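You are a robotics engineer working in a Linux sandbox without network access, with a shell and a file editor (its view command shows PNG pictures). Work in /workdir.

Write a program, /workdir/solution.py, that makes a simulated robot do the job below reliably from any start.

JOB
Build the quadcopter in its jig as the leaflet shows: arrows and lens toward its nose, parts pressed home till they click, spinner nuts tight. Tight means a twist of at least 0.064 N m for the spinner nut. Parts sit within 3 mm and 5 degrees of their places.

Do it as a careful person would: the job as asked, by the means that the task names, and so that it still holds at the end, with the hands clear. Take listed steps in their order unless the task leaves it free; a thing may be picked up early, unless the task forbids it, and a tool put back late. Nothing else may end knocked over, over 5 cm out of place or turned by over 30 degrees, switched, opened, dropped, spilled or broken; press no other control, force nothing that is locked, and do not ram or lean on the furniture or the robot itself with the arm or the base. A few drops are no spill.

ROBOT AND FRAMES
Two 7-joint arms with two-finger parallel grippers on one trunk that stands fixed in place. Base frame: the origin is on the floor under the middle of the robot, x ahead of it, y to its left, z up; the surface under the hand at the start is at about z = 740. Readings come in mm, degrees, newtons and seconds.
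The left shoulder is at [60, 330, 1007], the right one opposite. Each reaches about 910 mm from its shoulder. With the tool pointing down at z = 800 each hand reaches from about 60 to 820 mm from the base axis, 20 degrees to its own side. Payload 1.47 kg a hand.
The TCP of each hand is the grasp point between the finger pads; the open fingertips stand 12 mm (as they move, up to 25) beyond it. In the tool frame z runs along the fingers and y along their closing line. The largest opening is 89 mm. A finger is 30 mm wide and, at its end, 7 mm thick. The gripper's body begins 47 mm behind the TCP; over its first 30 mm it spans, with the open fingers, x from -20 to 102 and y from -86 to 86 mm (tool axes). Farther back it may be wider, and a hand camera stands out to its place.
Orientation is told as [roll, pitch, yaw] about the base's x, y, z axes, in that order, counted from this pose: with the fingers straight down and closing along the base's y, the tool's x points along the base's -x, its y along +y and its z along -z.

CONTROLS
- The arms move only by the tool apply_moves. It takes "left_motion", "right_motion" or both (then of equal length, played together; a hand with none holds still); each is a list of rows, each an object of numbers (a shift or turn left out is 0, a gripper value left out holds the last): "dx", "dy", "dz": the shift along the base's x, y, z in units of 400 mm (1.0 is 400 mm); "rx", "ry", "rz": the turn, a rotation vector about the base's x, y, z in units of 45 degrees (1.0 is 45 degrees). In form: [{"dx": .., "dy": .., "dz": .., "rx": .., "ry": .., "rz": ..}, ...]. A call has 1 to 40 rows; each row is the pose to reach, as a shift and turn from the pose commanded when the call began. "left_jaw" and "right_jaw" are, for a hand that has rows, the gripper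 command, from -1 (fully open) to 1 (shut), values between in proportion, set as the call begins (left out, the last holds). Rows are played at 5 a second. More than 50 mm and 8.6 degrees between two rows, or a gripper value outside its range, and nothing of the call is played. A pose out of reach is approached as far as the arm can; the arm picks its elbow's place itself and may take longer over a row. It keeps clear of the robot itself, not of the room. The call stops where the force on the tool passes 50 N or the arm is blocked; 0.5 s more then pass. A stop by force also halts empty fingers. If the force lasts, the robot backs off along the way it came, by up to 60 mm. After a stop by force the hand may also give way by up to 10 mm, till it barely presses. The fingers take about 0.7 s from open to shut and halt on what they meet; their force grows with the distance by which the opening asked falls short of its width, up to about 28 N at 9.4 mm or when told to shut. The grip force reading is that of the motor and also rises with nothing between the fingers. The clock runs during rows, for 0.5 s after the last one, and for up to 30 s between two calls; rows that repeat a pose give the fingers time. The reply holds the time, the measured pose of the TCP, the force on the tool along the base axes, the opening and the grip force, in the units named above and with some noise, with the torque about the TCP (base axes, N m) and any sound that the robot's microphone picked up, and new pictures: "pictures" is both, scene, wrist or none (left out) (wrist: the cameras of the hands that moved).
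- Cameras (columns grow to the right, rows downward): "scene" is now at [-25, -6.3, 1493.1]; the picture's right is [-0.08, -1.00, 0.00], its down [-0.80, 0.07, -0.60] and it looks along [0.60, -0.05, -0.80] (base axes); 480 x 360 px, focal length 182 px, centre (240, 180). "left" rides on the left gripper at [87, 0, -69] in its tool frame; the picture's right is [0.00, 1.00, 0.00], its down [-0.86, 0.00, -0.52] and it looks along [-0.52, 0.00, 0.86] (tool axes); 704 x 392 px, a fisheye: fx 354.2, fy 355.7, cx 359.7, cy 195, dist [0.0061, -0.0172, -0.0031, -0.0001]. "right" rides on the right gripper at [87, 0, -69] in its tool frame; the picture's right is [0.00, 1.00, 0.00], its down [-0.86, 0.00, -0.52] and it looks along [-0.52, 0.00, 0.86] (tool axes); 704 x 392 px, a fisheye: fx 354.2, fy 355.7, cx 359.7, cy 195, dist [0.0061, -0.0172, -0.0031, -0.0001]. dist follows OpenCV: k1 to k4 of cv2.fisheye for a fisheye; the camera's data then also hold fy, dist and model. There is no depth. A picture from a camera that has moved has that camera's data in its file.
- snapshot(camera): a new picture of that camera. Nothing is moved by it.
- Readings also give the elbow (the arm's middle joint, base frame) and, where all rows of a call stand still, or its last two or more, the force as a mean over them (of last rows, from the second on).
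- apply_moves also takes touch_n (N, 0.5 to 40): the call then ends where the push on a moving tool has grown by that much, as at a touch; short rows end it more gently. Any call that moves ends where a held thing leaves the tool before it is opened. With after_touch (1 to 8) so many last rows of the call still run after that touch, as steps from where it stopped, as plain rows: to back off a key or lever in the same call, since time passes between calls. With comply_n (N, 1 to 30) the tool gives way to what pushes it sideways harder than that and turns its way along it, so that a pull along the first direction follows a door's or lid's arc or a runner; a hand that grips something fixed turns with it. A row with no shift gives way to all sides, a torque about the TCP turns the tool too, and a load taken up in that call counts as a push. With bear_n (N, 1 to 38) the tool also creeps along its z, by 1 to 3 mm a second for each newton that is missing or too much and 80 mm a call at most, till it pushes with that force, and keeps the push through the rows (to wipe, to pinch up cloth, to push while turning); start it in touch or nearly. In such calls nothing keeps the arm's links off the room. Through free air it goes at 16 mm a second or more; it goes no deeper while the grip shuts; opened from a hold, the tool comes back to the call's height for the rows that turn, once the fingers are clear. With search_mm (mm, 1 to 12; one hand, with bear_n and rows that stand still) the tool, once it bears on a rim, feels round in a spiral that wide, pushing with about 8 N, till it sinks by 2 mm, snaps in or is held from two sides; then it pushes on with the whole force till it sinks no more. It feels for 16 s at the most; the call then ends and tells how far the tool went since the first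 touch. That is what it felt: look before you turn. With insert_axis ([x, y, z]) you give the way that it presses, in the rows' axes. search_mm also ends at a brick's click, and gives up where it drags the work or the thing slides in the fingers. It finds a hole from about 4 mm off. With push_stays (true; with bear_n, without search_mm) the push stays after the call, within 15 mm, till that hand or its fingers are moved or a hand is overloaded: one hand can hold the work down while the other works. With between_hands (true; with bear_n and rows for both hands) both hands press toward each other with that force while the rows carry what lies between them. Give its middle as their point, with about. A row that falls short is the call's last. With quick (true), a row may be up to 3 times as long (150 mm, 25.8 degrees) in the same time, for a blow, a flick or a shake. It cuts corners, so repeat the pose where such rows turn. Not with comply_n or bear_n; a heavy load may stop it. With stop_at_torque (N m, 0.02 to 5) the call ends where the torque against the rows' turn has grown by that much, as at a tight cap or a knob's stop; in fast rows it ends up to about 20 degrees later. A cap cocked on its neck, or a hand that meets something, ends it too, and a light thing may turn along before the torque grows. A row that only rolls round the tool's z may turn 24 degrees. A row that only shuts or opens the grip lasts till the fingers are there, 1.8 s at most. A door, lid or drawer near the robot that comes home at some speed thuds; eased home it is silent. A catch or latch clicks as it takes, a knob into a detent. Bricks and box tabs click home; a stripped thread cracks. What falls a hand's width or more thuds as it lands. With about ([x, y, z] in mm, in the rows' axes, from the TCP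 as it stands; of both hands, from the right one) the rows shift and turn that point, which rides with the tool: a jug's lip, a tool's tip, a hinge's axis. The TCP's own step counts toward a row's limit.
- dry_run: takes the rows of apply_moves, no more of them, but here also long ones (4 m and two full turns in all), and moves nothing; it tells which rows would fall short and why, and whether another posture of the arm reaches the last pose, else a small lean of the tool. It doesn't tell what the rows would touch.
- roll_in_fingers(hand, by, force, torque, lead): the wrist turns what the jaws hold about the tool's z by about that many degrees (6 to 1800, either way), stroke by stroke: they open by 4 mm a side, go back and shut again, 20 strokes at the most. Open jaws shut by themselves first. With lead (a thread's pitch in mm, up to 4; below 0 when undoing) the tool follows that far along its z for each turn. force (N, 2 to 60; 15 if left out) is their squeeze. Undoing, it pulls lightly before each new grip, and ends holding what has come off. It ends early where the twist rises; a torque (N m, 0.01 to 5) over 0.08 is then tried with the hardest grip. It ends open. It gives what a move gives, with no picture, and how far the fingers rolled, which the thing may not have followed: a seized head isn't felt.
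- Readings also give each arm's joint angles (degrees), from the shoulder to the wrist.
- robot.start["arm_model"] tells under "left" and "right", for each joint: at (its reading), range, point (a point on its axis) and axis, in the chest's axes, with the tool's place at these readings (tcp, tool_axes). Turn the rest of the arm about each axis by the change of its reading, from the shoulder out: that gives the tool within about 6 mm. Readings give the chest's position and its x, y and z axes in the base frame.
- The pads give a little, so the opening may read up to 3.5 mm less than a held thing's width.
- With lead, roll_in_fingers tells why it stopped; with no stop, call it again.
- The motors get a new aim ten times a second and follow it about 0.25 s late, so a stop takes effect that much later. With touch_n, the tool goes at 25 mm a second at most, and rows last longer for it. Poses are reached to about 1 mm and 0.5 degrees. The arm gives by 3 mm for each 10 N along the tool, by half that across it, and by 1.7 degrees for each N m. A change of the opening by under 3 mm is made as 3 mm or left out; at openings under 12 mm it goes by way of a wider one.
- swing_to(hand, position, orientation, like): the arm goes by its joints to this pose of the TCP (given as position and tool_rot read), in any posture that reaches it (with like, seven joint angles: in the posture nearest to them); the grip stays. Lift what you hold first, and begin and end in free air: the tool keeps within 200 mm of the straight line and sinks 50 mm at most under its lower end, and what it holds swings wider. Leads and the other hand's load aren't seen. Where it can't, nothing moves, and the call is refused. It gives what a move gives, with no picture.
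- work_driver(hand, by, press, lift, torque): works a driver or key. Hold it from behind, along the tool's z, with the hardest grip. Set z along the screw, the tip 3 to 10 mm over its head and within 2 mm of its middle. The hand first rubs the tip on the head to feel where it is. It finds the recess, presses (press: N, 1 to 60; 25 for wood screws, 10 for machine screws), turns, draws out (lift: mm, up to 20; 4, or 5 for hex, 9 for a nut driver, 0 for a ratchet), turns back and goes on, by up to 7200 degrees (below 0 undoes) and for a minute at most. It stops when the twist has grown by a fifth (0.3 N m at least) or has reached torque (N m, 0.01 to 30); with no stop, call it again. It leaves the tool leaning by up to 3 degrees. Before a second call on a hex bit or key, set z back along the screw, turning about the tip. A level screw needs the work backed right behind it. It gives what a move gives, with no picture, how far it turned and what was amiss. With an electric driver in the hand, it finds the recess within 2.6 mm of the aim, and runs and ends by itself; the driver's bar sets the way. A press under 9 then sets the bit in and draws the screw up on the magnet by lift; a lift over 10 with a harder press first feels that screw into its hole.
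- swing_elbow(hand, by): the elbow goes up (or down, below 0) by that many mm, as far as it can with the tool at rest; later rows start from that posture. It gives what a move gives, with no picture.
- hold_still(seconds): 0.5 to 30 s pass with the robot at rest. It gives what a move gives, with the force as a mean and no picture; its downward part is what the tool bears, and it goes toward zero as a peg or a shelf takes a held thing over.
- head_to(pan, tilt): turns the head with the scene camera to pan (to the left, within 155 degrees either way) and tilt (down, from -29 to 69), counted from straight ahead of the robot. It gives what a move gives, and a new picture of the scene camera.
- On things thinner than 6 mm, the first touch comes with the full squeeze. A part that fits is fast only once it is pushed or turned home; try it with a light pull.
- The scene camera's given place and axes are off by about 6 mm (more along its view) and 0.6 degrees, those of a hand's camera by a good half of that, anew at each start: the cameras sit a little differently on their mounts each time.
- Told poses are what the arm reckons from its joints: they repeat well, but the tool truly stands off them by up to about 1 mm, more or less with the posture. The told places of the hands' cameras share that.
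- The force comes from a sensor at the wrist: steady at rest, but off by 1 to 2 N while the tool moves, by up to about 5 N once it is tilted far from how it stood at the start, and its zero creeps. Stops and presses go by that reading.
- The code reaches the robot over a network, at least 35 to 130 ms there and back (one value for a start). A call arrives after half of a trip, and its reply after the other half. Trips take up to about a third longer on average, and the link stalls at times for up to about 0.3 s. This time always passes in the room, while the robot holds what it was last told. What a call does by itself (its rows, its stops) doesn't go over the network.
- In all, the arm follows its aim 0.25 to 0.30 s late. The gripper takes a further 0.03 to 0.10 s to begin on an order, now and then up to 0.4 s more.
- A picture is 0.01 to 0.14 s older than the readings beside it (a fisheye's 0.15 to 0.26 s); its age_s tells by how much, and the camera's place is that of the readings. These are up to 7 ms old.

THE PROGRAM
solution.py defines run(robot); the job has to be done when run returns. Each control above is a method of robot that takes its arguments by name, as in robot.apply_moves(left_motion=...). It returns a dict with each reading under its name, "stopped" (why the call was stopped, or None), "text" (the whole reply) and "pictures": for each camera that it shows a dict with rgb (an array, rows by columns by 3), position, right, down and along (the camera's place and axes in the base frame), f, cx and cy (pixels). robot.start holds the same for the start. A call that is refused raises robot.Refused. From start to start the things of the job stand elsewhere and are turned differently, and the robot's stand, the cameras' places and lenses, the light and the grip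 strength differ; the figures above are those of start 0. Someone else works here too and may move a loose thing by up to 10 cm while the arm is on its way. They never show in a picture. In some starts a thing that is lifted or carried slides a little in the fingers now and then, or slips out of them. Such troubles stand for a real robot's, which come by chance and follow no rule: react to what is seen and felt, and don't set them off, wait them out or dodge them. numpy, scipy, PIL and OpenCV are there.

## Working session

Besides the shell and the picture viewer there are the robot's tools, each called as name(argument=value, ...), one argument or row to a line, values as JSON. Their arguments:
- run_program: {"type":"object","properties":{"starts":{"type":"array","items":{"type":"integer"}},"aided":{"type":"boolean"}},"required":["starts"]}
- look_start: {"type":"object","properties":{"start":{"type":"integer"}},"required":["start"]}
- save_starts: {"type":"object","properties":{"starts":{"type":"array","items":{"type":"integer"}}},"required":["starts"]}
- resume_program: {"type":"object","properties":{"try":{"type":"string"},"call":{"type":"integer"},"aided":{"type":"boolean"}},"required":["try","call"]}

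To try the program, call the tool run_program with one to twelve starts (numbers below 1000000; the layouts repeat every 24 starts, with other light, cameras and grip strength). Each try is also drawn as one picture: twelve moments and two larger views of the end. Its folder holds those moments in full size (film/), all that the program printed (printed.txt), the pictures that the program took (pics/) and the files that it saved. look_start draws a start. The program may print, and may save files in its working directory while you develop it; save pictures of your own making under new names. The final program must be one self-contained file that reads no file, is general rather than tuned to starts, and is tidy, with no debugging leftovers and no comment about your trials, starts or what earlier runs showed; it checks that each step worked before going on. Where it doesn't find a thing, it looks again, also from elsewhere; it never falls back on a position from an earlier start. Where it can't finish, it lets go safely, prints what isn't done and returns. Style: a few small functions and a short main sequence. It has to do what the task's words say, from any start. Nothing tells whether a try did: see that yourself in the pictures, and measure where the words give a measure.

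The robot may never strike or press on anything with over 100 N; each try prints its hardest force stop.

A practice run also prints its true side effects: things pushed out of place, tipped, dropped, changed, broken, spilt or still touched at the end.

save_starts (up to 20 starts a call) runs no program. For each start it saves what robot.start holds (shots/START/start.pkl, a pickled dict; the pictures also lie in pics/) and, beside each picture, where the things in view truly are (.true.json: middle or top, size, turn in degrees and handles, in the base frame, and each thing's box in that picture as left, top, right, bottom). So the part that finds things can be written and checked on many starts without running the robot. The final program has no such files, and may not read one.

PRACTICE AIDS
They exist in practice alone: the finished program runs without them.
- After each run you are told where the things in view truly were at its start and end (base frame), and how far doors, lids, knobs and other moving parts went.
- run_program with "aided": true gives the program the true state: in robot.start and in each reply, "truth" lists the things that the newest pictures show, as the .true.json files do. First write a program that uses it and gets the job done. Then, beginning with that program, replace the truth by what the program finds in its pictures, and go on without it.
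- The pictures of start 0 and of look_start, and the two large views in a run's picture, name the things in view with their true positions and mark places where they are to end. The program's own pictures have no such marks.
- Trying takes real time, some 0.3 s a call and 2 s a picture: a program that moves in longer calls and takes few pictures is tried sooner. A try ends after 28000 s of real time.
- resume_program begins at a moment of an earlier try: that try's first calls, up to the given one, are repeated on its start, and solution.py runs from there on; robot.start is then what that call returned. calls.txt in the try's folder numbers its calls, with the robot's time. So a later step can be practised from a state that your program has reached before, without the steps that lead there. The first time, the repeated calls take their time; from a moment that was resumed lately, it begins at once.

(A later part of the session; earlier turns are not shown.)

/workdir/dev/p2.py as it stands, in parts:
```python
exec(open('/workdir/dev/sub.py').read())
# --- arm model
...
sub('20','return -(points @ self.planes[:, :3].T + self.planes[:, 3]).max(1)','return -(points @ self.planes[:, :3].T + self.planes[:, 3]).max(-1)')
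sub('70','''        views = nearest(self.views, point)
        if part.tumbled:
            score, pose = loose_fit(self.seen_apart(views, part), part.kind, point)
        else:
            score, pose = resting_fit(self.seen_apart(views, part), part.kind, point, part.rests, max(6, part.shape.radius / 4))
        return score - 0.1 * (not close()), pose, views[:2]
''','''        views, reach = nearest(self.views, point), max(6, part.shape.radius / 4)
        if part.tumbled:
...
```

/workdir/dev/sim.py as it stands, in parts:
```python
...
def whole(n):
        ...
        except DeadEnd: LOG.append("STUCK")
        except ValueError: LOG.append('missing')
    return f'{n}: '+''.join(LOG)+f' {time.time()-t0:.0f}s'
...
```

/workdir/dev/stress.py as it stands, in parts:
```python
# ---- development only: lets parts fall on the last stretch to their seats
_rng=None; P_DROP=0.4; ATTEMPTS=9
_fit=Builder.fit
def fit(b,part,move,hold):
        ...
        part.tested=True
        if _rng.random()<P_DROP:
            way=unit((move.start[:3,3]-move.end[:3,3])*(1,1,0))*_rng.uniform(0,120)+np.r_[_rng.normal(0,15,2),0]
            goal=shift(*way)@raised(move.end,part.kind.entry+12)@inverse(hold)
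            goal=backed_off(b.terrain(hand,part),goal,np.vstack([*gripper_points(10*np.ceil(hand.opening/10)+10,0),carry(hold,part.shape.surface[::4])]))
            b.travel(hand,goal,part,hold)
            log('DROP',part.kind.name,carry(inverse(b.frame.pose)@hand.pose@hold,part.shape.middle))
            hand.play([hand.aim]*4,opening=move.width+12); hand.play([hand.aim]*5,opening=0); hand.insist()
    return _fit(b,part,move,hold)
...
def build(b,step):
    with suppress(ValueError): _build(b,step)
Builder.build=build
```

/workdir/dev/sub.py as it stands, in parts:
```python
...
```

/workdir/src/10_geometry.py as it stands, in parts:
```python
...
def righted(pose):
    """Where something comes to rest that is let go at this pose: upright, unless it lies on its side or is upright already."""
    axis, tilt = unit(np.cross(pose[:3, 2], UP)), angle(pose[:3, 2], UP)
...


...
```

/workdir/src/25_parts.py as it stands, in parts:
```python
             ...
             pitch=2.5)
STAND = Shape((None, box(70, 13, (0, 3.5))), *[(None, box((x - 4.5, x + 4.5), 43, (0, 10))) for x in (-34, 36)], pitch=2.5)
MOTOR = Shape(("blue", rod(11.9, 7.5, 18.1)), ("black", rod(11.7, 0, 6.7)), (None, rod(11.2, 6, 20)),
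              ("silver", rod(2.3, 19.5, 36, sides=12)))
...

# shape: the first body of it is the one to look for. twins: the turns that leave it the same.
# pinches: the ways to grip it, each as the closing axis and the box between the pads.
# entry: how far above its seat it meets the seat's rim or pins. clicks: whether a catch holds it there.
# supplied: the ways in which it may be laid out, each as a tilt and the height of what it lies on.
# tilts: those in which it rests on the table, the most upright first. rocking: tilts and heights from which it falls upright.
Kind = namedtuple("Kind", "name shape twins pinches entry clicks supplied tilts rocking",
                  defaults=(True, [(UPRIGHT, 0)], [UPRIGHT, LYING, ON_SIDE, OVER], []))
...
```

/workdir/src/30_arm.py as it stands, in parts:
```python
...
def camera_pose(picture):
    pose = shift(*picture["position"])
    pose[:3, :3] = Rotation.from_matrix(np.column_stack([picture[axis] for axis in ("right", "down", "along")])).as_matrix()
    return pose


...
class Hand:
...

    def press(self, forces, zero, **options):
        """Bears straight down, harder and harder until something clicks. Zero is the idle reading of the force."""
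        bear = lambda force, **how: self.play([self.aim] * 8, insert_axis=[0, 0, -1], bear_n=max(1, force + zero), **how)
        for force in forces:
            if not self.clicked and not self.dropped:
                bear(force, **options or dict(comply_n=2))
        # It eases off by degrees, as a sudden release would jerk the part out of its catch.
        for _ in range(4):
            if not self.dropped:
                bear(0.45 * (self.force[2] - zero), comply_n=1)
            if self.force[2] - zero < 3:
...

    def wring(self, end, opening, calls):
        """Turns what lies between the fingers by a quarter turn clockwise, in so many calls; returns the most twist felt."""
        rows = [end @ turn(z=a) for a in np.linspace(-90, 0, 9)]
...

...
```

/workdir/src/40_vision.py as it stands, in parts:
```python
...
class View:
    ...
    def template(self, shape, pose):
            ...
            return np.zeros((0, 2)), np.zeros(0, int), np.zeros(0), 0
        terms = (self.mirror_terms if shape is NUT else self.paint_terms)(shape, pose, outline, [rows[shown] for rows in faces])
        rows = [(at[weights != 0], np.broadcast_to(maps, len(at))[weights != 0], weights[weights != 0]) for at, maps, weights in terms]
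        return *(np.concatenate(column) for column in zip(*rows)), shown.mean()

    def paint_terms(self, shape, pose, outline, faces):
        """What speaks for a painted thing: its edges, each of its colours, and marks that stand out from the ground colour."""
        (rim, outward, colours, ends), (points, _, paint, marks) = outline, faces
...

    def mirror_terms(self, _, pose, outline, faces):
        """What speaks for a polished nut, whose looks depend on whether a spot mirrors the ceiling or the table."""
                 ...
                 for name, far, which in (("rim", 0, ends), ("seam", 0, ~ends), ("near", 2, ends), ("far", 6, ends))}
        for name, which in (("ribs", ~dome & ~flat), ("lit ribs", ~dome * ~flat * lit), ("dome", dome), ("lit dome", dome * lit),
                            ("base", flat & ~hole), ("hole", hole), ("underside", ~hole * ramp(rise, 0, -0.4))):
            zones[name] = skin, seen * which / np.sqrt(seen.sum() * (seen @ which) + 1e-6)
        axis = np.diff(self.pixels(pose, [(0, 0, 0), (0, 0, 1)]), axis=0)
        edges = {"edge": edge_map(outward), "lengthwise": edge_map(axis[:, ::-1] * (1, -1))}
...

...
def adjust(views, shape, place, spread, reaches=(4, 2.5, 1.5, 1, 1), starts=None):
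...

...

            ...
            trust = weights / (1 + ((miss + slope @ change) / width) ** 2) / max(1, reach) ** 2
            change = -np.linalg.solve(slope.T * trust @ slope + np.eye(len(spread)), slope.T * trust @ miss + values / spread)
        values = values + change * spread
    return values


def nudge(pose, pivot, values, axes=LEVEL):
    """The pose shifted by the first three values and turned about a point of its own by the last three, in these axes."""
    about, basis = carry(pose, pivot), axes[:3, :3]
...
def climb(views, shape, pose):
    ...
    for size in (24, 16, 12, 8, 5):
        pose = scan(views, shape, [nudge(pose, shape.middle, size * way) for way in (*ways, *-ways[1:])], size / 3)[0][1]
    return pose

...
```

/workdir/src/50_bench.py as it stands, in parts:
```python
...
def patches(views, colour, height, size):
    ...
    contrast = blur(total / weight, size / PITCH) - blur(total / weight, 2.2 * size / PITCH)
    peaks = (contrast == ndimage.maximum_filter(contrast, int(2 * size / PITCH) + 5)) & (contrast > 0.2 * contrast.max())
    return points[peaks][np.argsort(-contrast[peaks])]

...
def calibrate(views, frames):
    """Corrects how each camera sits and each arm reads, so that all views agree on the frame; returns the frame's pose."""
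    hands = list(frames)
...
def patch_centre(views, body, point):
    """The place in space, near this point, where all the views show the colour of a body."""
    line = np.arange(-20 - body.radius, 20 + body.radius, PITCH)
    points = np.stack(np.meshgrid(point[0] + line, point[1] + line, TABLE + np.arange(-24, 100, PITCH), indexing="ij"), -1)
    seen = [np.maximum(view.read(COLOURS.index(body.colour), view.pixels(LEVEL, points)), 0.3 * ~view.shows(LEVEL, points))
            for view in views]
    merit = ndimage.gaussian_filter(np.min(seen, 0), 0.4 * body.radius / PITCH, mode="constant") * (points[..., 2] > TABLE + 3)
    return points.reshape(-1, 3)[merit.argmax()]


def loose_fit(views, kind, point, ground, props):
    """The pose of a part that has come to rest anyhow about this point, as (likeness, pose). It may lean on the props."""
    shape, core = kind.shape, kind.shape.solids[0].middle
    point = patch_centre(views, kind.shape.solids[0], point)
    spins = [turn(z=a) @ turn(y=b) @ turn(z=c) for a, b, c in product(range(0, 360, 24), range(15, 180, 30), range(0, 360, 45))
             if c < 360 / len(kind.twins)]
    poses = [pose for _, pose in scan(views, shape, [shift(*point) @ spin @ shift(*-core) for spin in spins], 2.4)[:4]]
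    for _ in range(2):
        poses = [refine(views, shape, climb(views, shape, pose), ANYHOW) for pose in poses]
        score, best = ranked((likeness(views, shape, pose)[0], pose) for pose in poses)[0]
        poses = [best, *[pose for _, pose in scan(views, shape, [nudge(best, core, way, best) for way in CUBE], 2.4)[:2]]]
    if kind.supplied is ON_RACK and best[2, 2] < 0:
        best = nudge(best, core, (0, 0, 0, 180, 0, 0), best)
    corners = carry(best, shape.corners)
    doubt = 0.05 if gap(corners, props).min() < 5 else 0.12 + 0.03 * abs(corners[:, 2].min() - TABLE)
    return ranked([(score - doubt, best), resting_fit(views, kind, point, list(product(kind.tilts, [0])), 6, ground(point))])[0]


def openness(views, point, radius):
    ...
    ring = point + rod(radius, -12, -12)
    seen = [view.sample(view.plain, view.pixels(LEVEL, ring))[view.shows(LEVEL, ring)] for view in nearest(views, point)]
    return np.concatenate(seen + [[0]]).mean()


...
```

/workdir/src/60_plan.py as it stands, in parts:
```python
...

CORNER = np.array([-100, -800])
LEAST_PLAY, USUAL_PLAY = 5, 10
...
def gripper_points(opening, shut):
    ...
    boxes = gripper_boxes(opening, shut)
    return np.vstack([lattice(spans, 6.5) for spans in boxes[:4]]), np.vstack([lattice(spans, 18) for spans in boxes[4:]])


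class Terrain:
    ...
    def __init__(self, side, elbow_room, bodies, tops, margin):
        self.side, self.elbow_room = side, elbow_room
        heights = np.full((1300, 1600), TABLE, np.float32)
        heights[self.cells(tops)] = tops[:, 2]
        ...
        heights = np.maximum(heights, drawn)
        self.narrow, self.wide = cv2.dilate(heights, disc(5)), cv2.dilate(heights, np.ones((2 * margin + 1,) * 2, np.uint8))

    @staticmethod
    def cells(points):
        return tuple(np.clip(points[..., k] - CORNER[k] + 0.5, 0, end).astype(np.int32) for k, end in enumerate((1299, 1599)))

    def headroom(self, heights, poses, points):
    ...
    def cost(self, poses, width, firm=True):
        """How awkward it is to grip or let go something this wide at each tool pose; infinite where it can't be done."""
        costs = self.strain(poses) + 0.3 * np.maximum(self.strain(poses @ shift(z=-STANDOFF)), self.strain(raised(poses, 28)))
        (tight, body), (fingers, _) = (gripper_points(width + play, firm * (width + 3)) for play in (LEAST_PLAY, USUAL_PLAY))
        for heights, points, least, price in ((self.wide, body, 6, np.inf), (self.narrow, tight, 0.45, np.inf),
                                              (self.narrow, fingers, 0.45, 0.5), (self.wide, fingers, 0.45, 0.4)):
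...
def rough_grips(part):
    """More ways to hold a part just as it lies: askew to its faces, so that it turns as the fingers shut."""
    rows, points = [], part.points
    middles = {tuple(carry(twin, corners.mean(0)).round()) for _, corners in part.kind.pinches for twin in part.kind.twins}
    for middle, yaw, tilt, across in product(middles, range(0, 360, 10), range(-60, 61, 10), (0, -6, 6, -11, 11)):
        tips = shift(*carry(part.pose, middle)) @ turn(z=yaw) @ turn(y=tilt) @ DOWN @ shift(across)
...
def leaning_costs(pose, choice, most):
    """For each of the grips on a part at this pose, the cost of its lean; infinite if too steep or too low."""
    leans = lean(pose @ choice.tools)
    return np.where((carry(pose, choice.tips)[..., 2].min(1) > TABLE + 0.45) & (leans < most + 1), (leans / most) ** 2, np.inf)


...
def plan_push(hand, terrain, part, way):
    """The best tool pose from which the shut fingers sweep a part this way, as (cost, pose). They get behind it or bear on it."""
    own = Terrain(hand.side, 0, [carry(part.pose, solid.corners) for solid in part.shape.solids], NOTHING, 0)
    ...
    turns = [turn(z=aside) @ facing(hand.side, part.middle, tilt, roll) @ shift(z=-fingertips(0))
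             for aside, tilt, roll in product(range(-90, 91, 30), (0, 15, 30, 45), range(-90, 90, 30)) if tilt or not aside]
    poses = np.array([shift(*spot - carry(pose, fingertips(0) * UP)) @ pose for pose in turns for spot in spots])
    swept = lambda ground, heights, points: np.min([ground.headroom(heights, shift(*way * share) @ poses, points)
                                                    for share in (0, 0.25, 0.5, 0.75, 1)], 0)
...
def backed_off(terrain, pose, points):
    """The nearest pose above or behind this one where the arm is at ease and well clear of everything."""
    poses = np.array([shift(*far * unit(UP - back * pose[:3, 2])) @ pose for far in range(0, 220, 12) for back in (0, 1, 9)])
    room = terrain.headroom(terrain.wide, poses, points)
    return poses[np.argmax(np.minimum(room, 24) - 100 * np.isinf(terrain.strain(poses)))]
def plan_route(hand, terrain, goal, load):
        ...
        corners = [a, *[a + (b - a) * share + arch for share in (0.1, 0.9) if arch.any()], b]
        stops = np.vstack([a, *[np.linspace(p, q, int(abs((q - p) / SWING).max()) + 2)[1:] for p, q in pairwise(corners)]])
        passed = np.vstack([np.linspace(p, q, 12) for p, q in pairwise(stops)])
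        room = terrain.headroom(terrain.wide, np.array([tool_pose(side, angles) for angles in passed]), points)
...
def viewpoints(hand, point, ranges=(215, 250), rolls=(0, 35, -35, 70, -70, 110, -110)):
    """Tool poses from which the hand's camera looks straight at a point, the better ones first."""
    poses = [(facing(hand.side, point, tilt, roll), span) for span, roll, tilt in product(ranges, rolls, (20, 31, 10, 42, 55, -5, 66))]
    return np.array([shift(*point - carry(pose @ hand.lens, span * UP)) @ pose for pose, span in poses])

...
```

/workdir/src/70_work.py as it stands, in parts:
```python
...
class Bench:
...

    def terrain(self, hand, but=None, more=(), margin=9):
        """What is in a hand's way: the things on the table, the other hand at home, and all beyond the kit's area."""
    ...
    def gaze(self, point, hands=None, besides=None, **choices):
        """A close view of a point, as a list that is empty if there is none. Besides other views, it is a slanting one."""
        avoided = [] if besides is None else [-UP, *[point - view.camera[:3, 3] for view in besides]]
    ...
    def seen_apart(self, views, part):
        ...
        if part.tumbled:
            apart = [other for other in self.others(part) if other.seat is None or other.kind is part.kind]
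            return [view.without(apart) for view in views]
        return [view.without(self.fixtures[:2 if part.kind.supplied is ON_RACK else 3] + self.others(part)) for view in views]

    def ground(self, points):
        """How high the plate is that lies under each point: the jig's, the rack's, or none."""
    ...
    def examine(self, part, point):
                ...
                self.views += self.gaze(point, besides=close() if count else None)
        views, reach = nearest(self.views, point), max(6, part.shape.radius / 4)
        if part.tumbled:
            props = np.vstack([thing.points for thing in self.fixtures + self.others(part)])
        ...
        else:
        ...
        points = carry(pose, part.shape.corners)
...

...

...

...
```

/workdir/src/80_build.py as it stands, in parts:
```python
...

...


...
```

```bash
cd /workdir; cp -r src /tmp/src_bak5; cat > /tmp/e.py <<'E'
exec(open('/workdir/dev/sub.py').read())
sub('10','''    """Where something comes to rest that is let go at this pose: upright, unless it lies on its side or is upright already."""''','''    """Where something comes to rest that is let go at this pose: if it is tipped, it falls back upright."""''')
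sub('25','''STAND = Shape((None, box(70, 13, (0, 3.5))), *[(None, box((x - 4.5, x + 4.5), 43, (0, 10))) for x in (-34, 36)], pitch=2.5)''','''STAND = Shape((None, box(70, 13, (0, 3.5))), *[(None, box((x - 4.5, x + 4.5), 43, (0, 10))) for x in (-34, 36)],
              pitch=2.5)''')
sub('25','''# shape: the first body of it is the one to look for. twins: the turns that leave it the same.
# pinches: the ways to grip it, each as the closing axis and the box between the pads.
# entry: how far above its seat it meets the seat's rim or pins. clicks: whether a catch holds it there.
# supplied: the ways in which it may be laid out, each as a tilt and the height of what it lies on.
# tilts: those in which it rests on the table, the most upright first. rocking: tilts and heights from which it falls upright.
''','''# A kind of part.
#   shape: its bodies; the first is the one to look for
#   twins: the turns that leave it the same
#   pinches: the ways to grip it, each as the closing axis and the box between the pads
#   entry: how far above its seat it meets the seat's rim or pins
#   clicks: whether a catch holds it in its seat
#   supplied: the ways in which it may be laid out, each as a tilt and the height of what it lies on
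#   tilts: those in which it rests on the table, the most upright first
#   rocking: tilts and heights from which it falls upright
''')
sub('30','''    pose = shift(*picture["position"])
    pose[:3, :3] = Rotation.from_matrix(np.column_stack([picture[axis] for axis in ("right", "down", "along")])).as_matrix()
''','''    pose, axes = shift(*picture["position"]), np.column_stack([picture[axis] for axis in ("right", "down", "along")])
    pose[:3, :3] = Rotation.from_matrix(axes).as_matrix()
''')
sub('30','''        bear = lambda force, **how: self.play([self.aim] * 8, insert_axis=[0, 0, -1], bear_n=max(1, force + zero), **how)
        for force in forces:
            if not self.clicked and not self.dropped:
                bear(force, **options or dict(comply_n=2))
''','''        for force in forces:
            if not self.clicked and not self.dropped:
                self.bear(force + zero, **options or dict(comply_n=2))
''')
sub('30','''                bear(0.45 * (self.force[2] - zero), comply_n=1)''','''                self.bear(0.45 * (self.force[2] - zero) + zero, comply_n=1)''')
sub('30','''    def press(self, forces, zero, **options):''','''    def bear(self, force, **options):
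        self.play([self.aim] * 8, insert_axis=[0, 0, -1], bear_n=max(1, force), **options)

    def press(self, forces, zero, **options):''')
sub('30','''        """Turns what lies between the fingers by a quarter turn clockwise, in so many calls; returns the most twist felt."""''','''        """Turns what lies between the fingers a quarter turn clockwise, in so many calls; returns the most twist."""''')
sub('40','''        terms = (self.mirror_terms if shape is NUT else self.paint_terms)(shape, pose, outline, [rows[shown] for rows in faces])
        rows = [(at[weights != 0], np.broadcast_to(maps, len(at))[weights != 0], weights[weights != 0]) for at, maps, weights in terms]
        return *(np.concatenate(column) for column in zip(*rows)), shown.mean()
''','''        faces = [rows[shown] for rows in faces]
        terms = self.nut_terms(pose, outline, faces) if shape is NUT else self.paint_terms(shape, pose, outline, faces)
        rows = [(at, np.broadcast_to(maps, len(at)), weights) for at, maps, weights in terms]
        pixels, maps, weights = (np.concatenate(column) for column in zip(*rows))
        return pixels[weights != 0], maps[weights != 0], weights[weights != 0], shown.mean()
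''')
sub('40','''        """What speaks for a painted thing: its edges, each of its colours, and marks that stand out from the ground colour."""''','''        """What speaks for a painted thing: its edges, each of its colours, and marks that stand out on it."""''')
sub('40','def mirror_terms(self, _, pose, outline, faces):','def nut_terms(self, pose, outline, faces):')
sub('40','''        for name, which in (("ribs", ~dome & ~flat), ("lit ribs", ~dome * ~flat * lit), ("dome", dome), ("lit dome", dome * lit),
                            ("base", flat & ~hole), ("hole", hole), ("underside", ~hole * ramp(rise, 0, -0.4))):
''','''        for name, which in (("ribs", ~dome & ~flat), ("lit ribs", ~dome * ~flat * lit),
                            ("dome", dome), ("lit dome", dome * lit),
                            ("base", flat & ~hole), ("hole", hole), ("underside", ~hole * ramp(rise, 0, -0.4))):
''')
sub('40','''            change = -np.linalg.solve(slope.T * trust @ slope + np.eye(len(spread)), slope.T * trust @ miss + values / spread)
''','''            pull = slope.T * trust
            change = -np.linalg.solve(pull @ slope + np.eye(len(spread)), pull @ miss + values / spread)
''')
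sub('40','''    """The pose shifted by the first three values and turned about a point of its own by the last three, in these axes."""''','''    """The pose shifted by three values and turned about a point of its own by three more, in these axes."""''')
sub('40','''        pose = scan(views, shape, [nudge(pose, shape.middle, size * way) for way in (*ways, *-ways[1:])], size / 3)[0][1]
''','''        trials = [nudge(pose, shape.middle, size * way) for way in (*ways, *-ways[1:])]
        pose = scan(views, shape, trials, size / 3)[0][1]
''')
sub('50','''    peaks = (contrast == ndimage.maximum_filter(contrast, int(2 * size / PITCH) + 5)) & (contrast > 0.2 * contrast.max())
''','''    peaks = contrast == ndimage.maximum_filter(contrast, int(2 * size / PITCH) + 5)
    peaks &= contrast > 0.2 * contrast.max()
''')
sub('50','''    """Corrects how each camera sits and each arm reads, so that all views agree on the frame; returns the frame's pose."""''','''    """Corrects how each camera sits and each arm reads, so that all views agree on the frame; returns its pose."""''')
sub('50','''    line = np.arange(-20 - body.radius, 20 + body.radius, PITCH)
    points = np.stack(np.meshgrid(point[0] + line, point[1] + line, TABLE + np.arange(-24, 100, PITCH), indexing="ij"), -1)
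    seen = [np.maximum(view.read(COLOURS.index(body.colour), view.pixels(LEVEL, points)), 0.3 * ~view.shows(LEVEL, points))
            for view in views]
    merit = ndimage.gaussian_filter(np.min(seen, 0), 0.4 * body.radius / PITCH, mode="constant") * (points[..., 2] > TABLE + 3)
    return points.reshape(-1, 3)[merit.argmax()]
''','''    line, heights = np.arange(-20 - body.radius, 20 + body.radius, PITCH), np.arange(-24, 100, PITCH)
    points = np.stack(np.meshgrid(point[0] + line, point[1] + line, TABLE + heights, indexing="ij"), -1)
    seen = [np.where(view.shows(LEVEL, points), view.read(COLOURS.index(body.colour), view.pixels(LEVEL, points)), 0.3)
            for view in views]
    merit = ndimage.gaussian_filter(np.min(seen, 0), 0.4 * body.radius / PITCH, mode="constant") * (heights > 3)
    return points.reshape(-1, 3)[merit.argmax()]
''')
sub('50','''def loose_fit(views, kind, point, ground, props):
    """The pose of a part that has come to rest anyhow about this point, as (likeness, pose). It may lean on the props."""''','''def loose_fit(views, kind, point, ground, supports):
    """The pose of a part that has come to rest anyhow about this point, as (likeness, pose)."""''')
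sub('50','''    spins = [turn(z=a) @ turn(y=b) @ turn(z=c) for a, b, c in product(range(0, 360, 24), range(15, 180, 30), range(0, 360, 45))
             if c < 360 / len(kind.twins)]
    poses = [pose for _, pose in scan(views, shape, [shift(*point) @ spin @ shift(*-core) for spin in spins], 2.4)[:4]]
''','''    spins = product(range(0, 360, 24), range(15, 180, 30), range(0, 360 // len(kind.twins), 45))
    trials = [shift(*point) @ turn(z=a) @ turn(y=b) @ turn(z=c) @ shift(*-core) for a, b, c in spins]
    poses = [pose for _, pose in scan(views, shape, trials, 2.4)[:4]]
''')
sub('50','''        poses = [best, *[pose for _, pose in scan(views, shape, [nudge(best, core, way, best) for way in CUBE], 2.4)[:2]]]
''','''        trials = [nudge(best, core, way, best) for way in CUBE]
        poses = [best, *[pose for _, pose in scan(views, shape, trials, 2.4)[:2]]]
''')
sub('50','''    doubt = 0.05 if gap(corners, props).min() < 5 else 0.12 + 0.03 * abs(corners[:, 2].min() - TABLE)
    return ranked([(score - doubt, best), resting_fit(views, kind, point, list(product(kind.tilts, [0])), 6, ground(point))])[0]
''','''    doubt = 0.05 if gap(corners, supports).min() < 5 else 0.12 + 0.03 * abs(corners[:, 2].min() - TABLE)
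    flat = resting_fit(views, kind, point, list(product(kind.tilts, [0])), 6, ground(point))
    return ranked([(score - doubt, best), flat])[0]
''')
sub('50','''    seen = [view.sample(view.plain, view.pixels(LEVEL, ring))[view.shows(LEVEL, ring)] for view in nearest(views, point)]
''','''    seen = [view.sample(view.plain, view.pixels(LEVEL, ring))[view.shows(LEVEL, ring)]
            for view in nearest(views, point)]
''')
sub('60','''    return np.vstack([lattice(spans, 6.5) for spans in boxes[:4]]), np.vstack([lattice(spans, 18) for spans in boxes[4:]])
''','''    return [np.vstack([lattice(spans, pitch) for spans in some]) for some, pitch in ((boxes[:4], 6.5), (boxes[4:], 18))]
''')
sub('60','''        self.narrow, self.wide = cv2.dilate(heights, disc(5)), cv2.dilate(heights, np.ones((2 * margin + 1,) * 2, np.uint8))
''','''        self.narrow = cv2.dilate(heights, disc(5))
        self.wide = cv2.dilate(heights, np.ones((2 * margin + 1,) * 2, np.uint8))
''')
sub('60','''        return tuple(np.clip(points[..., k] - CORNER[k] + 0.5, 0, end).astype(np.int32) for k, end in enumerate((1299, 1599)))
''','''        return tuple(np.clip(points[..., k] - CORNER[k] + 0.5, 0, EXTENT[k] - 1).astype(np.int32) for k in (0, 1))
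''')
sub('60','CORNER = np.array([-100, -800])','CORNER, EXTENT = (-100, -800), (1300, 1600)')
sub('60','np.full((1300, 1600), TABLE','np.full(EXTENT, TABLE')
sub('60','''        """How awkward it is to grip or let go something this wide at each tool pose; infinite where it can't be done."""
        costs = self.strain(poses) + 0.3 * np.maximum(self.strain(poses @ shift(z=-STANDOFF)), self.strain(raised(poses, 28)))
        (tight, body), (fingers, _) = (gripper_points(width + play, firm * (width + 3)) for play in (LEAST_PLAY, USUAL_PLAY))
''','''        """How awkward it is to grip or let go something this wide at each tool pose; infinite if it can't be done."""
        on_the_way = np.maximum(self.strain(poses @ shift(z=-STANDOFF)), self.strain(raised(poses, 28)))
        costs = self.strain(poses) + 0.3 * on_the_way
        tight, body = gripper_points(width + LEAST_PLAY, firm * (width + 3))
        fingers, _ = gripper_points(width + USUAL_PLAY, firm * (width + 3))
''')
sub('60','''    rows, points = [], part.points
    middles = {tuple(carry(twin, corners.mean(0)).round()) for _, corners in part.kind.pinches for twin in part.kind.twins}
''','''    rows, points, kind = [], part.points, part.kind
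    middles = {tuple(carry(twin, corners.mean(0)).round()) for _, corners in kind.pinches for twin in kind.twins}
''')
sub('60','''    leans = lean(pose @ choice.tools)
    return np.where((carry(pose, choice.tips)[..., 2].min(1) > TABLE + 0.45) & (leans < most + 1), (leans / most) ** 2, np.inf)
''','''    leans, lowest = lean(pose @ choice.tools), carry(pose, choice.tips)[..., 2].min(1)
    return np.where((lowest > TABLE + 0.45) & (leans < most + 1), (leans / most) ** 2, np.inf)
''')
sub('60','''    """The best tool pose from which the shut fingers sweep a part this way, as (cost, pose). They get behind it or bear on it."""''','''    """The best pose from which the shut fingers sweep a part this way, from behind or on top, as (cost, pose)."""''')
sub('60','''             for aside, tilt, roll in product(range(-90, 91, 30), (0, 15, 30, 45), range(-90, 90, 30)) if tilt or not aside]
''','''             for aside, tilt, roll in product(range(-90, 91, 30), (0, 15, 30, 45), range(-90, 90, 30))
             if tilt or not aside]
''')
sub('60','''    poses = np.array([shift(*far * unit(UP - back * pose[:3, 2])) @ pose for far in range(0, 220, 12) for back in (0, 1, 9)])
''','''    ways = [unit(UP - back * pose[:3, 2]) for back in (0, 1, 9)]
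    poses = np.array([shift(*far * way) @ pose for far in range(0, 220, 12) for way in ways])
''')
sub('60','''        stops = np.vstack([a, *[np.linspace(p, q, int(abs((q - p) / SWING).max()) + 2)[1:] for p, q in pairwise(corners)]])
''','''        legs = [np.linspace(p, q, int(abs((q - p) / SWING).max()) + 2)[1:] for p, q in pairwise(corners)]
        stops = np.vstack([a, *legs])
''')
sub('60','''    poses = [(facing(hand.side, point, tilt, roll), span) for span, roll, tilt in product(ranges, rolls, (20, 31, 10, 42, 55, -5, 66))]
''','''    tilts = 20, 31, 10, 42, 55, -5, 66
    poses = [(facing(hand.side, point, tilt, roll), span) for span, roll, tilt in product(ranges, rolls, tilts)]
''')
sub('70','''        """A close view of a point, as a list that is empty if there is none. Besides other views, it is a slanting one."""''','''        """A list with one close view of a point, if one can be had. Besides other views, it is a slanting one."""''')
sub('70','''            apart = [other for other in self.others(part) if other.seat is None or other.kind is part.kind]
            return [view.without(apart) for view in views]
        return [view.without(self.fixtures[:2 if part.kind.supplied is ON_RACK else 3] + self.others(part)) for view in views]
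''','''            apart = [other for other in self.others(part) if other.seat is None or other.kind is part.kind]
        else:
            apart = self.fixtures[:2 if part.kind.supplied is ON_RACK else 3] + self.others(part)
        return [view.without(apart) for view in views]
''')
sub('70','''        views, reach = nearest(self.views, point), max(6, part.shape.radius / 4)
        if part.tumbled:
            props = np.vstack([thing.points for thing in self.fixtures + self.others(part)])
            score, pose = loose_fit(self.seen_apart(views, part), part.kind, point, self.ground, props)
        else:
            score, pose = resting_fit(self.seen_apart(views, part), part.kind, point, part.rests, reach, self.ground(point))
''','''        views = nearest(self.views, point)
        seen, reach = self.seen_apart(views, part), max(6, part.shape.radius / 4)
        if part.tumbled:
            score, pose = loose_fit(seen, part.kind, point, self.ground, self.surroundings(part))
        else:
            score, pose = resting_fit(seen, part.kind, point, part.rests, reach, self.ground(point))
''')
sub('70','''    def terrain(self, hand, but=None''','''    def surroundings(self, part):
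        """Points all over the known things other than this part."""
        return np.vstack([thing.points for thing in self.fixtures + self.others(part)])

    def terrain(self, hand, but=None''')
sub('70','''            last = np.minimum(part.middle, self.frame.middle + (1e3, 1e3, 20))
            fits = ranked((score + 0.2 * ramp(np.linalg.norm(point - last), 200, 60), point) for score, point in fits)
            fits.insert(3, (SURE, last))
        found = [(SURE, None, [])]
        for score, point in fits[:4 + part.tumbled]:
''','''            last = np.r_[part.middle[:2], min(part.middle[2], self.frame.middle[2] + 20)]
            fits = ranked((score + 0.2 * ramp(np.linalg.norm(point - last), 200, 60), point) for score, point in fits)
            fits.insert(3, (SURE, last))
        found = [(SURE, None, [])]
        for score, point in fits[:5 if part.tumbled else 4]:
''')
sub('70','''            yield views + [view for point in carry(self.frame.pose, lathe((reach, 10), sides=4)) for view in self.gaze(point)]
''','''            ring = carry(self.frame.pose, lathe((reach, 10), sides=4))
            yield views + [view for point in ring for view in self.gaze(point)]
''')
sub('70','''        backing = [score + np.mean([scan([one], part.shape, [pose], 2.4)[0][0] for one in views]) for score, pose in fits]
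''','''        backing = [score + np.mean([scan([one], part.shape, [pose], 2.4)[0][0] for one in views])
                   for score, pose in fits]
''')
sub('70','''        """Bare spots in front of the robot, handy for this hand and for the one nearest the seat, and new to the part."""''','''        """Bare spots that are new to a part, and handy for this hand and the one nearest its seat; with their costs."""''')
sub('70','''        taken = np.vstack([self.clutter, *[thing.points for thing in self.fixtures + self.others(part)]])
        room = gap(spots, taken) - part.shape.radius
        reach = [np.linalg.norm(spots - SHOULDERS[one.side], axis=1) for one in (hand, self.nearest_first(seat[:3, 3])[0])]
''','''        room = gap(spots, np.vstack([self.clutter, self.surroundings(part)])) - part.shape.radius
        hands = hand, self.nearest_first(seat[:3, 3])[0]
        reach = [np.linalg.norm(spots - SHOULDERS[one.side], axis=1) for one in hands]
''')
sub('70','''        return cheapest(plan_move(hand, self.terrain(hand, part), part, choice, ends, leans, firmly=True) for hand in self.hands)
''','''        return cheapest(plan_move(hand, self.terrain(hand, part), part, choice, ends, leans, firmly=True)
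                        for hand in self.hands)
''')
sub('70','''    def plan_pushing(self, part):
        """A push that slides a part toward more room, as (hand, tool pose, way); or None."""
        things, low = self.fixtures + self.others(part), part.points[:, 2]
        points = np.vstack([self.clutter, self.leaflets, *[thing.points for thing in things]])
        tall, level = points[points[:, 2] > low.min() + 5], np.vstack([thing.points for thing in things])
        level = np.vstack([self.clutter, self.leaflets, level[(level[:, 2] > low.min() + 2) & (level[:, 2] < low.max() - 1)]])
        reach = lambda point: min(np.linalg.norm(point - shoulder) for shoulder in SHOULDERS.values())
        merit = lambda point: min(gap(point, tall), 70) / 12 - max(reach(point) - 600, 0) / 60
        ways = [way for way in lathe((50, 0), (25, 0), sides=12) if merit(part.middle + way) > merit(part.middle)
                and gap(part.points + way * np.array([0.4, 0.7, 1])[:, None, None], level).min() > min(3, gap(part.points, level).min())]
        pushes = []
        for hand in self.hands:
            terrain = self.terrain(hand, part, margin=4)
            for way in ways:
                cost, tool = plan_push(hand, terrain, part, way)
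                cost += sum(way @ earlier > 0.9 * way @ way for earlier in part.pushes)
                pushes.append((merit(part.middle + way) - cost, hand, tool, way))
''','''    def ways_out(self, part):
        """The ways in which a part is free to slide toward more room or nearer a hand, as (merit, way)."""
        known, unknown = self.surroundings(part), np.vstack([self.clutter, self.leaflets])
        points, low, high = np.vstack([unknown, known]), part.points[:, 2].min(), part.points[:, 2].max()
        tall = points[points[:, 2] > low + 5]
        level = np.vstack([unknown, known[(known[:, 2] > low + 2) & (known[:, 2] < high - 1)]])
        reach = lambda point: min(np.linalg.norm(point - shoulder) for shoulder in SHOULDERS.values())
        merit = lambda point: min(gap(point, tall), 70) / 12 - max(reach(point) - 600, 0) / 60
        room = lambda way: gap(np.array([part.points + share * way for share in (0.4, 0.7, 1)]), level).min()
        return [(merit(part.middle + way), way) for way in lathe((50, 0), (25, 0), sides=12)
                if merit(part.middle + way) > merit(part.middle) and room(way) > min(3, room(0))]

    def plan_pushing(self, part):
        """A push that slides a part toward more room, as (hand, tool pose, way); or None."""
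        ways, pushes = self.ways_out(part), []
        for hand in self.hands:
            terrain = self.terrain(hand, part, margin=4)
            for merit, way in ways:
                cost, tool = plan_push(hand, terrain, part, way)
                cost += sum(way @ earlier > 0.9 * way @ way for earlier in part.pushes)
                pushes.append((merit - cost, hand, tool, way))
''')
sub('70','''    def plan_staging(self, part, seat, roughly=False, **surroundings):''','''    def plan_staging(self, part, seat, roughly=False, **options):''')
sub('70','''        choices = [(hand, self.terrain(hand, part, **surroundings), *self.free_spots(part, hand, seat)) for hand in self.hands]
''','''        places = [(hand, self.terrain(hand, part, **options), *self.free_spots(part, hand, seat)) for hand in self.hands]
        twins = kind.twins[::len(kind.twins) // 4 or 1]
''')
sub('70','in choices:\n                ends','in places:\n                ends')
sub('70','''                askew = [min(twist(end @ twin, seat) for twin in kind.twins[::len(kind.twins) // 4 or 1]) for end in ends]
''','''                askew = [min(twist(end @ twin, seat) for twin in twins) for end in ends]
''')
sub('80','''        fitted = [part for part in self.parts if part.seat is not None]
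        return refine([view.without([*fitted, *hiding]) for view in views], FRAME, self.frame.pose, (1, 1, 0.2, 0.05, 0.05, 0.3))
''','''        fitted = [part for part in self.parts if part.seat is not None]
        views = [view.without([*fitted, *hiding]) for view in views]
        return refine(views, FRAME, self.frame.pose, (1, 1, 0.2, 0.05, 0.05, 0.3))
''')
sub('80','''                part.fast = self.sits_home(part) and not part.kind.clicks or self.push_home(part) or self.sits_home(part)
''','''                rests_home = self.sits_home(part) and not part.kind.clicks
                part.fast = rests_home or self.push_home(part) or self.sits_home(part)
''')
sub('80','''        """Screws a nut down its shaft until the fingers slip on it. Once it bears, its twist is read all along the stroke."""''','''        """Screws a nut down its shaft and tells whether it is tight. Once it bears, its twist is read all the way."""''')
sub('80','''        """Frees a part that can't be gripped: moves a neighbour away, grips with less room to spare, or pushes it clear."""''','''        """Frees a part that can't be gripped: moves a neighbour, grips with less room to spare, or pushes it clear."""''')
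sub('80','''        """One step toward having the part fast in its seat; tells whether it is. A place that keeps failing is given up."""''','''        """One step toward having the part fast in its seat; tells whether it is. A place that keeps failing is left."""''')
sub('80','''        """Moves a part if the parts that are fitted before it would keep the hands from it; tells whether it may stay."""''','''        """Moves a part if those that are fitted before it would keep the hands from it; tells whether it may stay."""''')
sub('80','''            pairs = [(part, k) for part in self.parts for k, (name, _) in enumerate(free)
                     if part.seat is None and part.kind.name == name]
            part, k = min(pairs, key=lambda pair: distance(pair[0].pose, self.frame.pose @ free[pair[1]][1]) - 100 * pair[0].middle[2])
''','''            _, part, k = ranked((100 * part.middle[2] - distance(part.pose, self.frame.pose @ seat), part, k)
                                for part in self.parts for k, (name, seat) in enumerate(free)
                                if part.seat is None and part.kind.name == name)[0]
''')
sub('80','''        print(f"Not fitted: {', '.join(f'{n} x {name}' for name, n in left.items())}." if left else "The quadcopter is built.")
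''','''        missing = ", ".join(f"{count} x {name}" for name, count in left.items())
        print(f"Not fitted: {missing}." if left else "The quadcopter is built.")
''')
E
python /tmp/e.py && dev/build.sh; awk 'length>120{print FILENAME":"FNR": "$0}' src/*.py; sed -i 's/with suppress(ValueError)/with suppress(ValueError,IndexError)/' dev/stress.py; sed -i 's/except ValueError: LOG/except (ValueError,IndexError): LOG/' dev/sim.py; time python dev/sim.py whole "range(12)"
```

```text
1899 /workdir/solution.py
src/70_work.py:270:         places = [(hand, self.terrain(hand, part, **options), *self.free_spots(part, hand, seat)) for hand in self.hands]
0:  mot:/././c5/./c4. spe:. fli:/. rec:. cam:. dec:. puc:. ant:/. bat:. pin:~/c4.~.~.. nut://c4./c4.//./c4. 25s
1:  mot:/./c4././. spe:. fli:. rec:/. cam:. dec:. puc:. ant:. bat:. pin:./c5..~. nut:/c4.//./c5.//. 27s
2:  mot:/././c4./c5. spe:. fli:. rec:/. cam:.c7 dec:. puc:. ant:.c5 bat:. pin:.~.~.~. nut://c4././c6./. 26s
3: / mot:NOROUTENOROUTENOROUTENOROUTE/c5././c4./c5. spe:. fli:/. rec:. cam:. dec:. puc:. ant:. bat:. pin:~/.~/..~. nut:/c5./././c4. 26s
4:  mot:/./c5././/. spe:. fli:. rec:. cam:. dec:. puc:. ant:. bat:. pin:.~... nut:/c4././/./. 17s
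5:  mot:missing spe:. fli:/c10. rec:. cam:. dec:/c5. puc:. ant:.c5 bat:. pin:missing nut:missing 4s
6:  mot:/c5.//./c4./. spe:. fli:. rec:. cam:. dec:. puc:. ant:. bat:. pin:.~.~.~. nut://c5././/c4./c4. 21s
7:  mot:/c5./././. spe:. fli:. rec:. cam:. dec:. puc:.c5 ant:. bat:/. pin:~..c5~./. nut://c4././c4.//. 25s
8:  mot://././c5./c5. spe:. fli:. rec:/. cam:. dec:. puc:. ant:/c5. bat:. pin:~~c4..~.. nut://././/c4.//c4. 26s
9:  mot:/./c4././. spe:. fli:/. rec:. cam:. dec:. puc:. ant:/. bat:. pin:..~.~. nut:/c4./.~c7/./c4. 19s
10: / mot:/./c4./c6./. spe:. fli:. rec:.c4 cam:. dec:. puc:. ant:.c4 bat:. pin:...~. nut://.//././c4. 21s
11:  mot:/.//././c4. spe:. fli:. rec:. cam:. dec:. puc:. ant:/c4. bat:. pin:.~/c5.~.~. nut://c4././c4./c4. 20s
real	2m13.419s
user	4m7.266s
sys	0m8.098s
```

```bash
cd /workdir; cat > /tmp/e.py <<'E'
exec(open('/workdir/dev/sub.py').read())
sub('70','''        places = [(hand, self.terrain(hand, part, **options), *self.free_spots(part, hand, seat)) for hand in self.hands]
''','''        places = [(hand, self.terrain(hand, part, **options), *self.free_spots(part, hand, seat))
                  for hand in self.hands]
''')
E
python /tmp/e.py; cat dev/mc.py | head -20; mv src src_new; cp -r /tmp/src_bak4 src; python dev/sim.py whole "[0,3]"; rm -r src; mv src_new src; ls src
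```

```text
exec(open('/workdir/dev/env.py').read())
def first_state(run): return state(run,min(int(f.split('_')[-1][:-4]) for f in glob.glob(f'/workdir/runs/{run}/state_*')))
def worlds():
    W={}
    for f in sorted(glob.glob('/workdir/runs/04[2-9]_*/state_*')+glob.glob('/workdir/runs/0[5-9]*/state_*')): r=f.split('/')[3]; W[int(r.split('start')[1])%24]=r
    return W
def oldworld(n):
    b=Builder.__new__(Builder); b.hands=[FakeHand(s) for s in SHOULDERS]
    for h in b.hands: h.home=shift(*SHOULDERS[h.side])@shift(290)@OUTWARD; h.aim=h.pose=h.home
    fr,rk,sky,parts=pickle.load(open(f'dev/world_{n}.pkl','rb')); sky=pickle.load(open(f'dev/sky_{n}.pkl','rb'))
    b.parts=[Thing(KINDS[k].shape,p,KINDS[k]) for k,p in parts]; b.frame=Thing(FRAME,fr); b.fixtures=[b.frame,Thing(JIG,fr),Thing(RACK,fr@shift(-4,205))]; b.clutter=sky; b.leaflets=np.zeros((0,3)); b.claim(*b.fixtures,*b.parts); b.bounds=b.frame.middle+KIT_AREA
    return b
def world(n): W=worlds(); return first_state(W[n]) if n in W else oldworld(n)
if __name__=='__main__':
    im=np.full((1000,1300,3),255,'u1'); rows=[]
    for n in list(range(12))+[k for k in worlds() if k>11]:
        b=world(n); f=b.frame.pose[:3,3]; tall=b.clutter[(b.clutter[:,2]>TABLE+40)&(b.clutter[:,0]>f[0]+150)&(b.clutter[:,0]<f[0]+260)&(abs(b.clutter[:,1]-f[1])<400)]
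        print(n,f[:2].round(),'leaflet y',np.percentile(tall[:,1]-f[1],[1,99]).round(),'reach',sorted(round(min(np.linalg.norm((p.middle-s)[:2]) for s in SHOULDERS.values())) for p in b.parts)[-3:],'near leaflet',[(p.kind.name,round(gap(p.points,tall).min())) for p in b.parts if gap(p.points,tall).min()<50])
        for p in b.parts: q=p.middle-f; cv2.putText(im,p.kind.name[0],(int(650-q[1]),int(500-q[0])),0,0.5,(0,0,0),1)
    cv2.imwrite('v/a.png',im[150:850,200:1250])
0:  mot:/././c5/./c4. spe:. fli:/. rec:. cam:. dec:. puc:. ant:/. bat:. pin:~/c4.~.~.. nut://c4./c4.//./c4. 27s
3: / mot:NOROUTENOROUTENOROUTENOROUTE/c5././c4./c5. spe:. fli:/. rec:. cam:. dec:. puc:. ant:. bat:. pin:~/.~/..~. nut:/c5./././c4. 32s
10_geometry.py
20_shapes.py
25_parts.py
30_arm.py
40_vision.py
50_bench.py
60_plan.py
70_work.py
80_build.py
```

```bash
cd /workdir; sed 's/_rng.uniform(0,120)+np.r_\[_rng.normal(0,15,2),0\]/_rng.uniform(0,25)+np.r_[_rng.normal(0,3,2),0]/; s/P_DROP=0.4/P_DROP=0.3/' dev/stress.py > dev/stress2.py; python - <<'E'
s=open('/workdir/dev/stress2.py').read()
s=s.replace("if _rng.random()<P_DROP:","if _rng.random()<(0.15 if part.shape is MOTOR or 'propeller' in part.kind.name else 0.3 if part.shape is NUT else 0.45):")
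s=s.replace("""            goal=backed_off(b.terrain(hand,part),goal,np.vstack([*gripper_points(10*np.ceil(hand.opening/10)+10,0),carry(hold,part.shape.surface[::4])]))
""","""            if _rng.random()<0.4: goal=shift(*0.15*way)@raised(move.end,part.kind.entry+12)@inverse(hold)
            else: goal=backed_off(b.terrain(hand,part),goal,np.vstack([*gripper_points(10*np.ceil(hand.opening/10)+10,0),carry(hold,part.shape.surface[::4])]))
""").replace("opening=move.width+12); hand.play([hand.aim]*5,opening=0); hand.insist()","opening=move.width+8); hand.play(steps(hand.aim,raised(hand.aim,20),10)); hand.play([hand.aim]*5,opening=0); hand.insist()")
open('/workdir/dev/stress2.py','w').write(s)
E
sed -n 1,22p dev/stress2.py; dev/build.sh dev/log.py dev/stress2.py
```

```text
# ---- development only: lets parts fall on the last stretch to their seats
_rng=None; P_DROP=0.3; ATTEMPTS=9
_fit=Builder.fit
def fit(b,part,move,hold):
    global _rng
    hand=move.hand
    if _rng is None: _rng=np.random.default_rng(int(abs(hand.robot.start['left_position'][0])*10))
    if not hasattr(part,'tested'):
        part.tested=True
        if _rng.random()<(0.15 if part.shape is MOTOR or 'propeller' in part.kind.name else 0.3 if part.shape is NUT else 0.45):
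            way=unit((move.start[:3,3]-move.end[:3,3])*(1,1,0))*_rng.uniform(0,25)+np.r_[_rng.normal(0,3,2),0]
            goal=shift(*way)@raised(move.end,part.kind.entry+12)@inverse(hold)
            if _rng.random()<0.4: goal=shift(*0.15*way)@raised(move.end,part.kind.entry+12)@inverse(hold)
            else: goal=backed_off(b.terrain(hand,part),goal,np.vstack([*gripper_points(10*np.ceil(hand.opening/10)+10,0),carry(hold,part.shape.surface[::4])]))
            b.travel(hand,goal,part,hold)
            log('DROP',part.kind.name,carry(inverse(b.frame.pose)@hand.pose@hold,part.shape.middle))
            hand.play([hand.aim]*4,opening=move.width+8); hand.play(steps(hand.aim,raised(hand.aim,20),10)); hand.play([hand.aim]*5,opening=0); hand.insist()
    return _fit(b,part,move,hold)
Builder.fit=fit
_persist=Builder.persist
def persist(b,part,step):
2035 /workdir/solution.py
```

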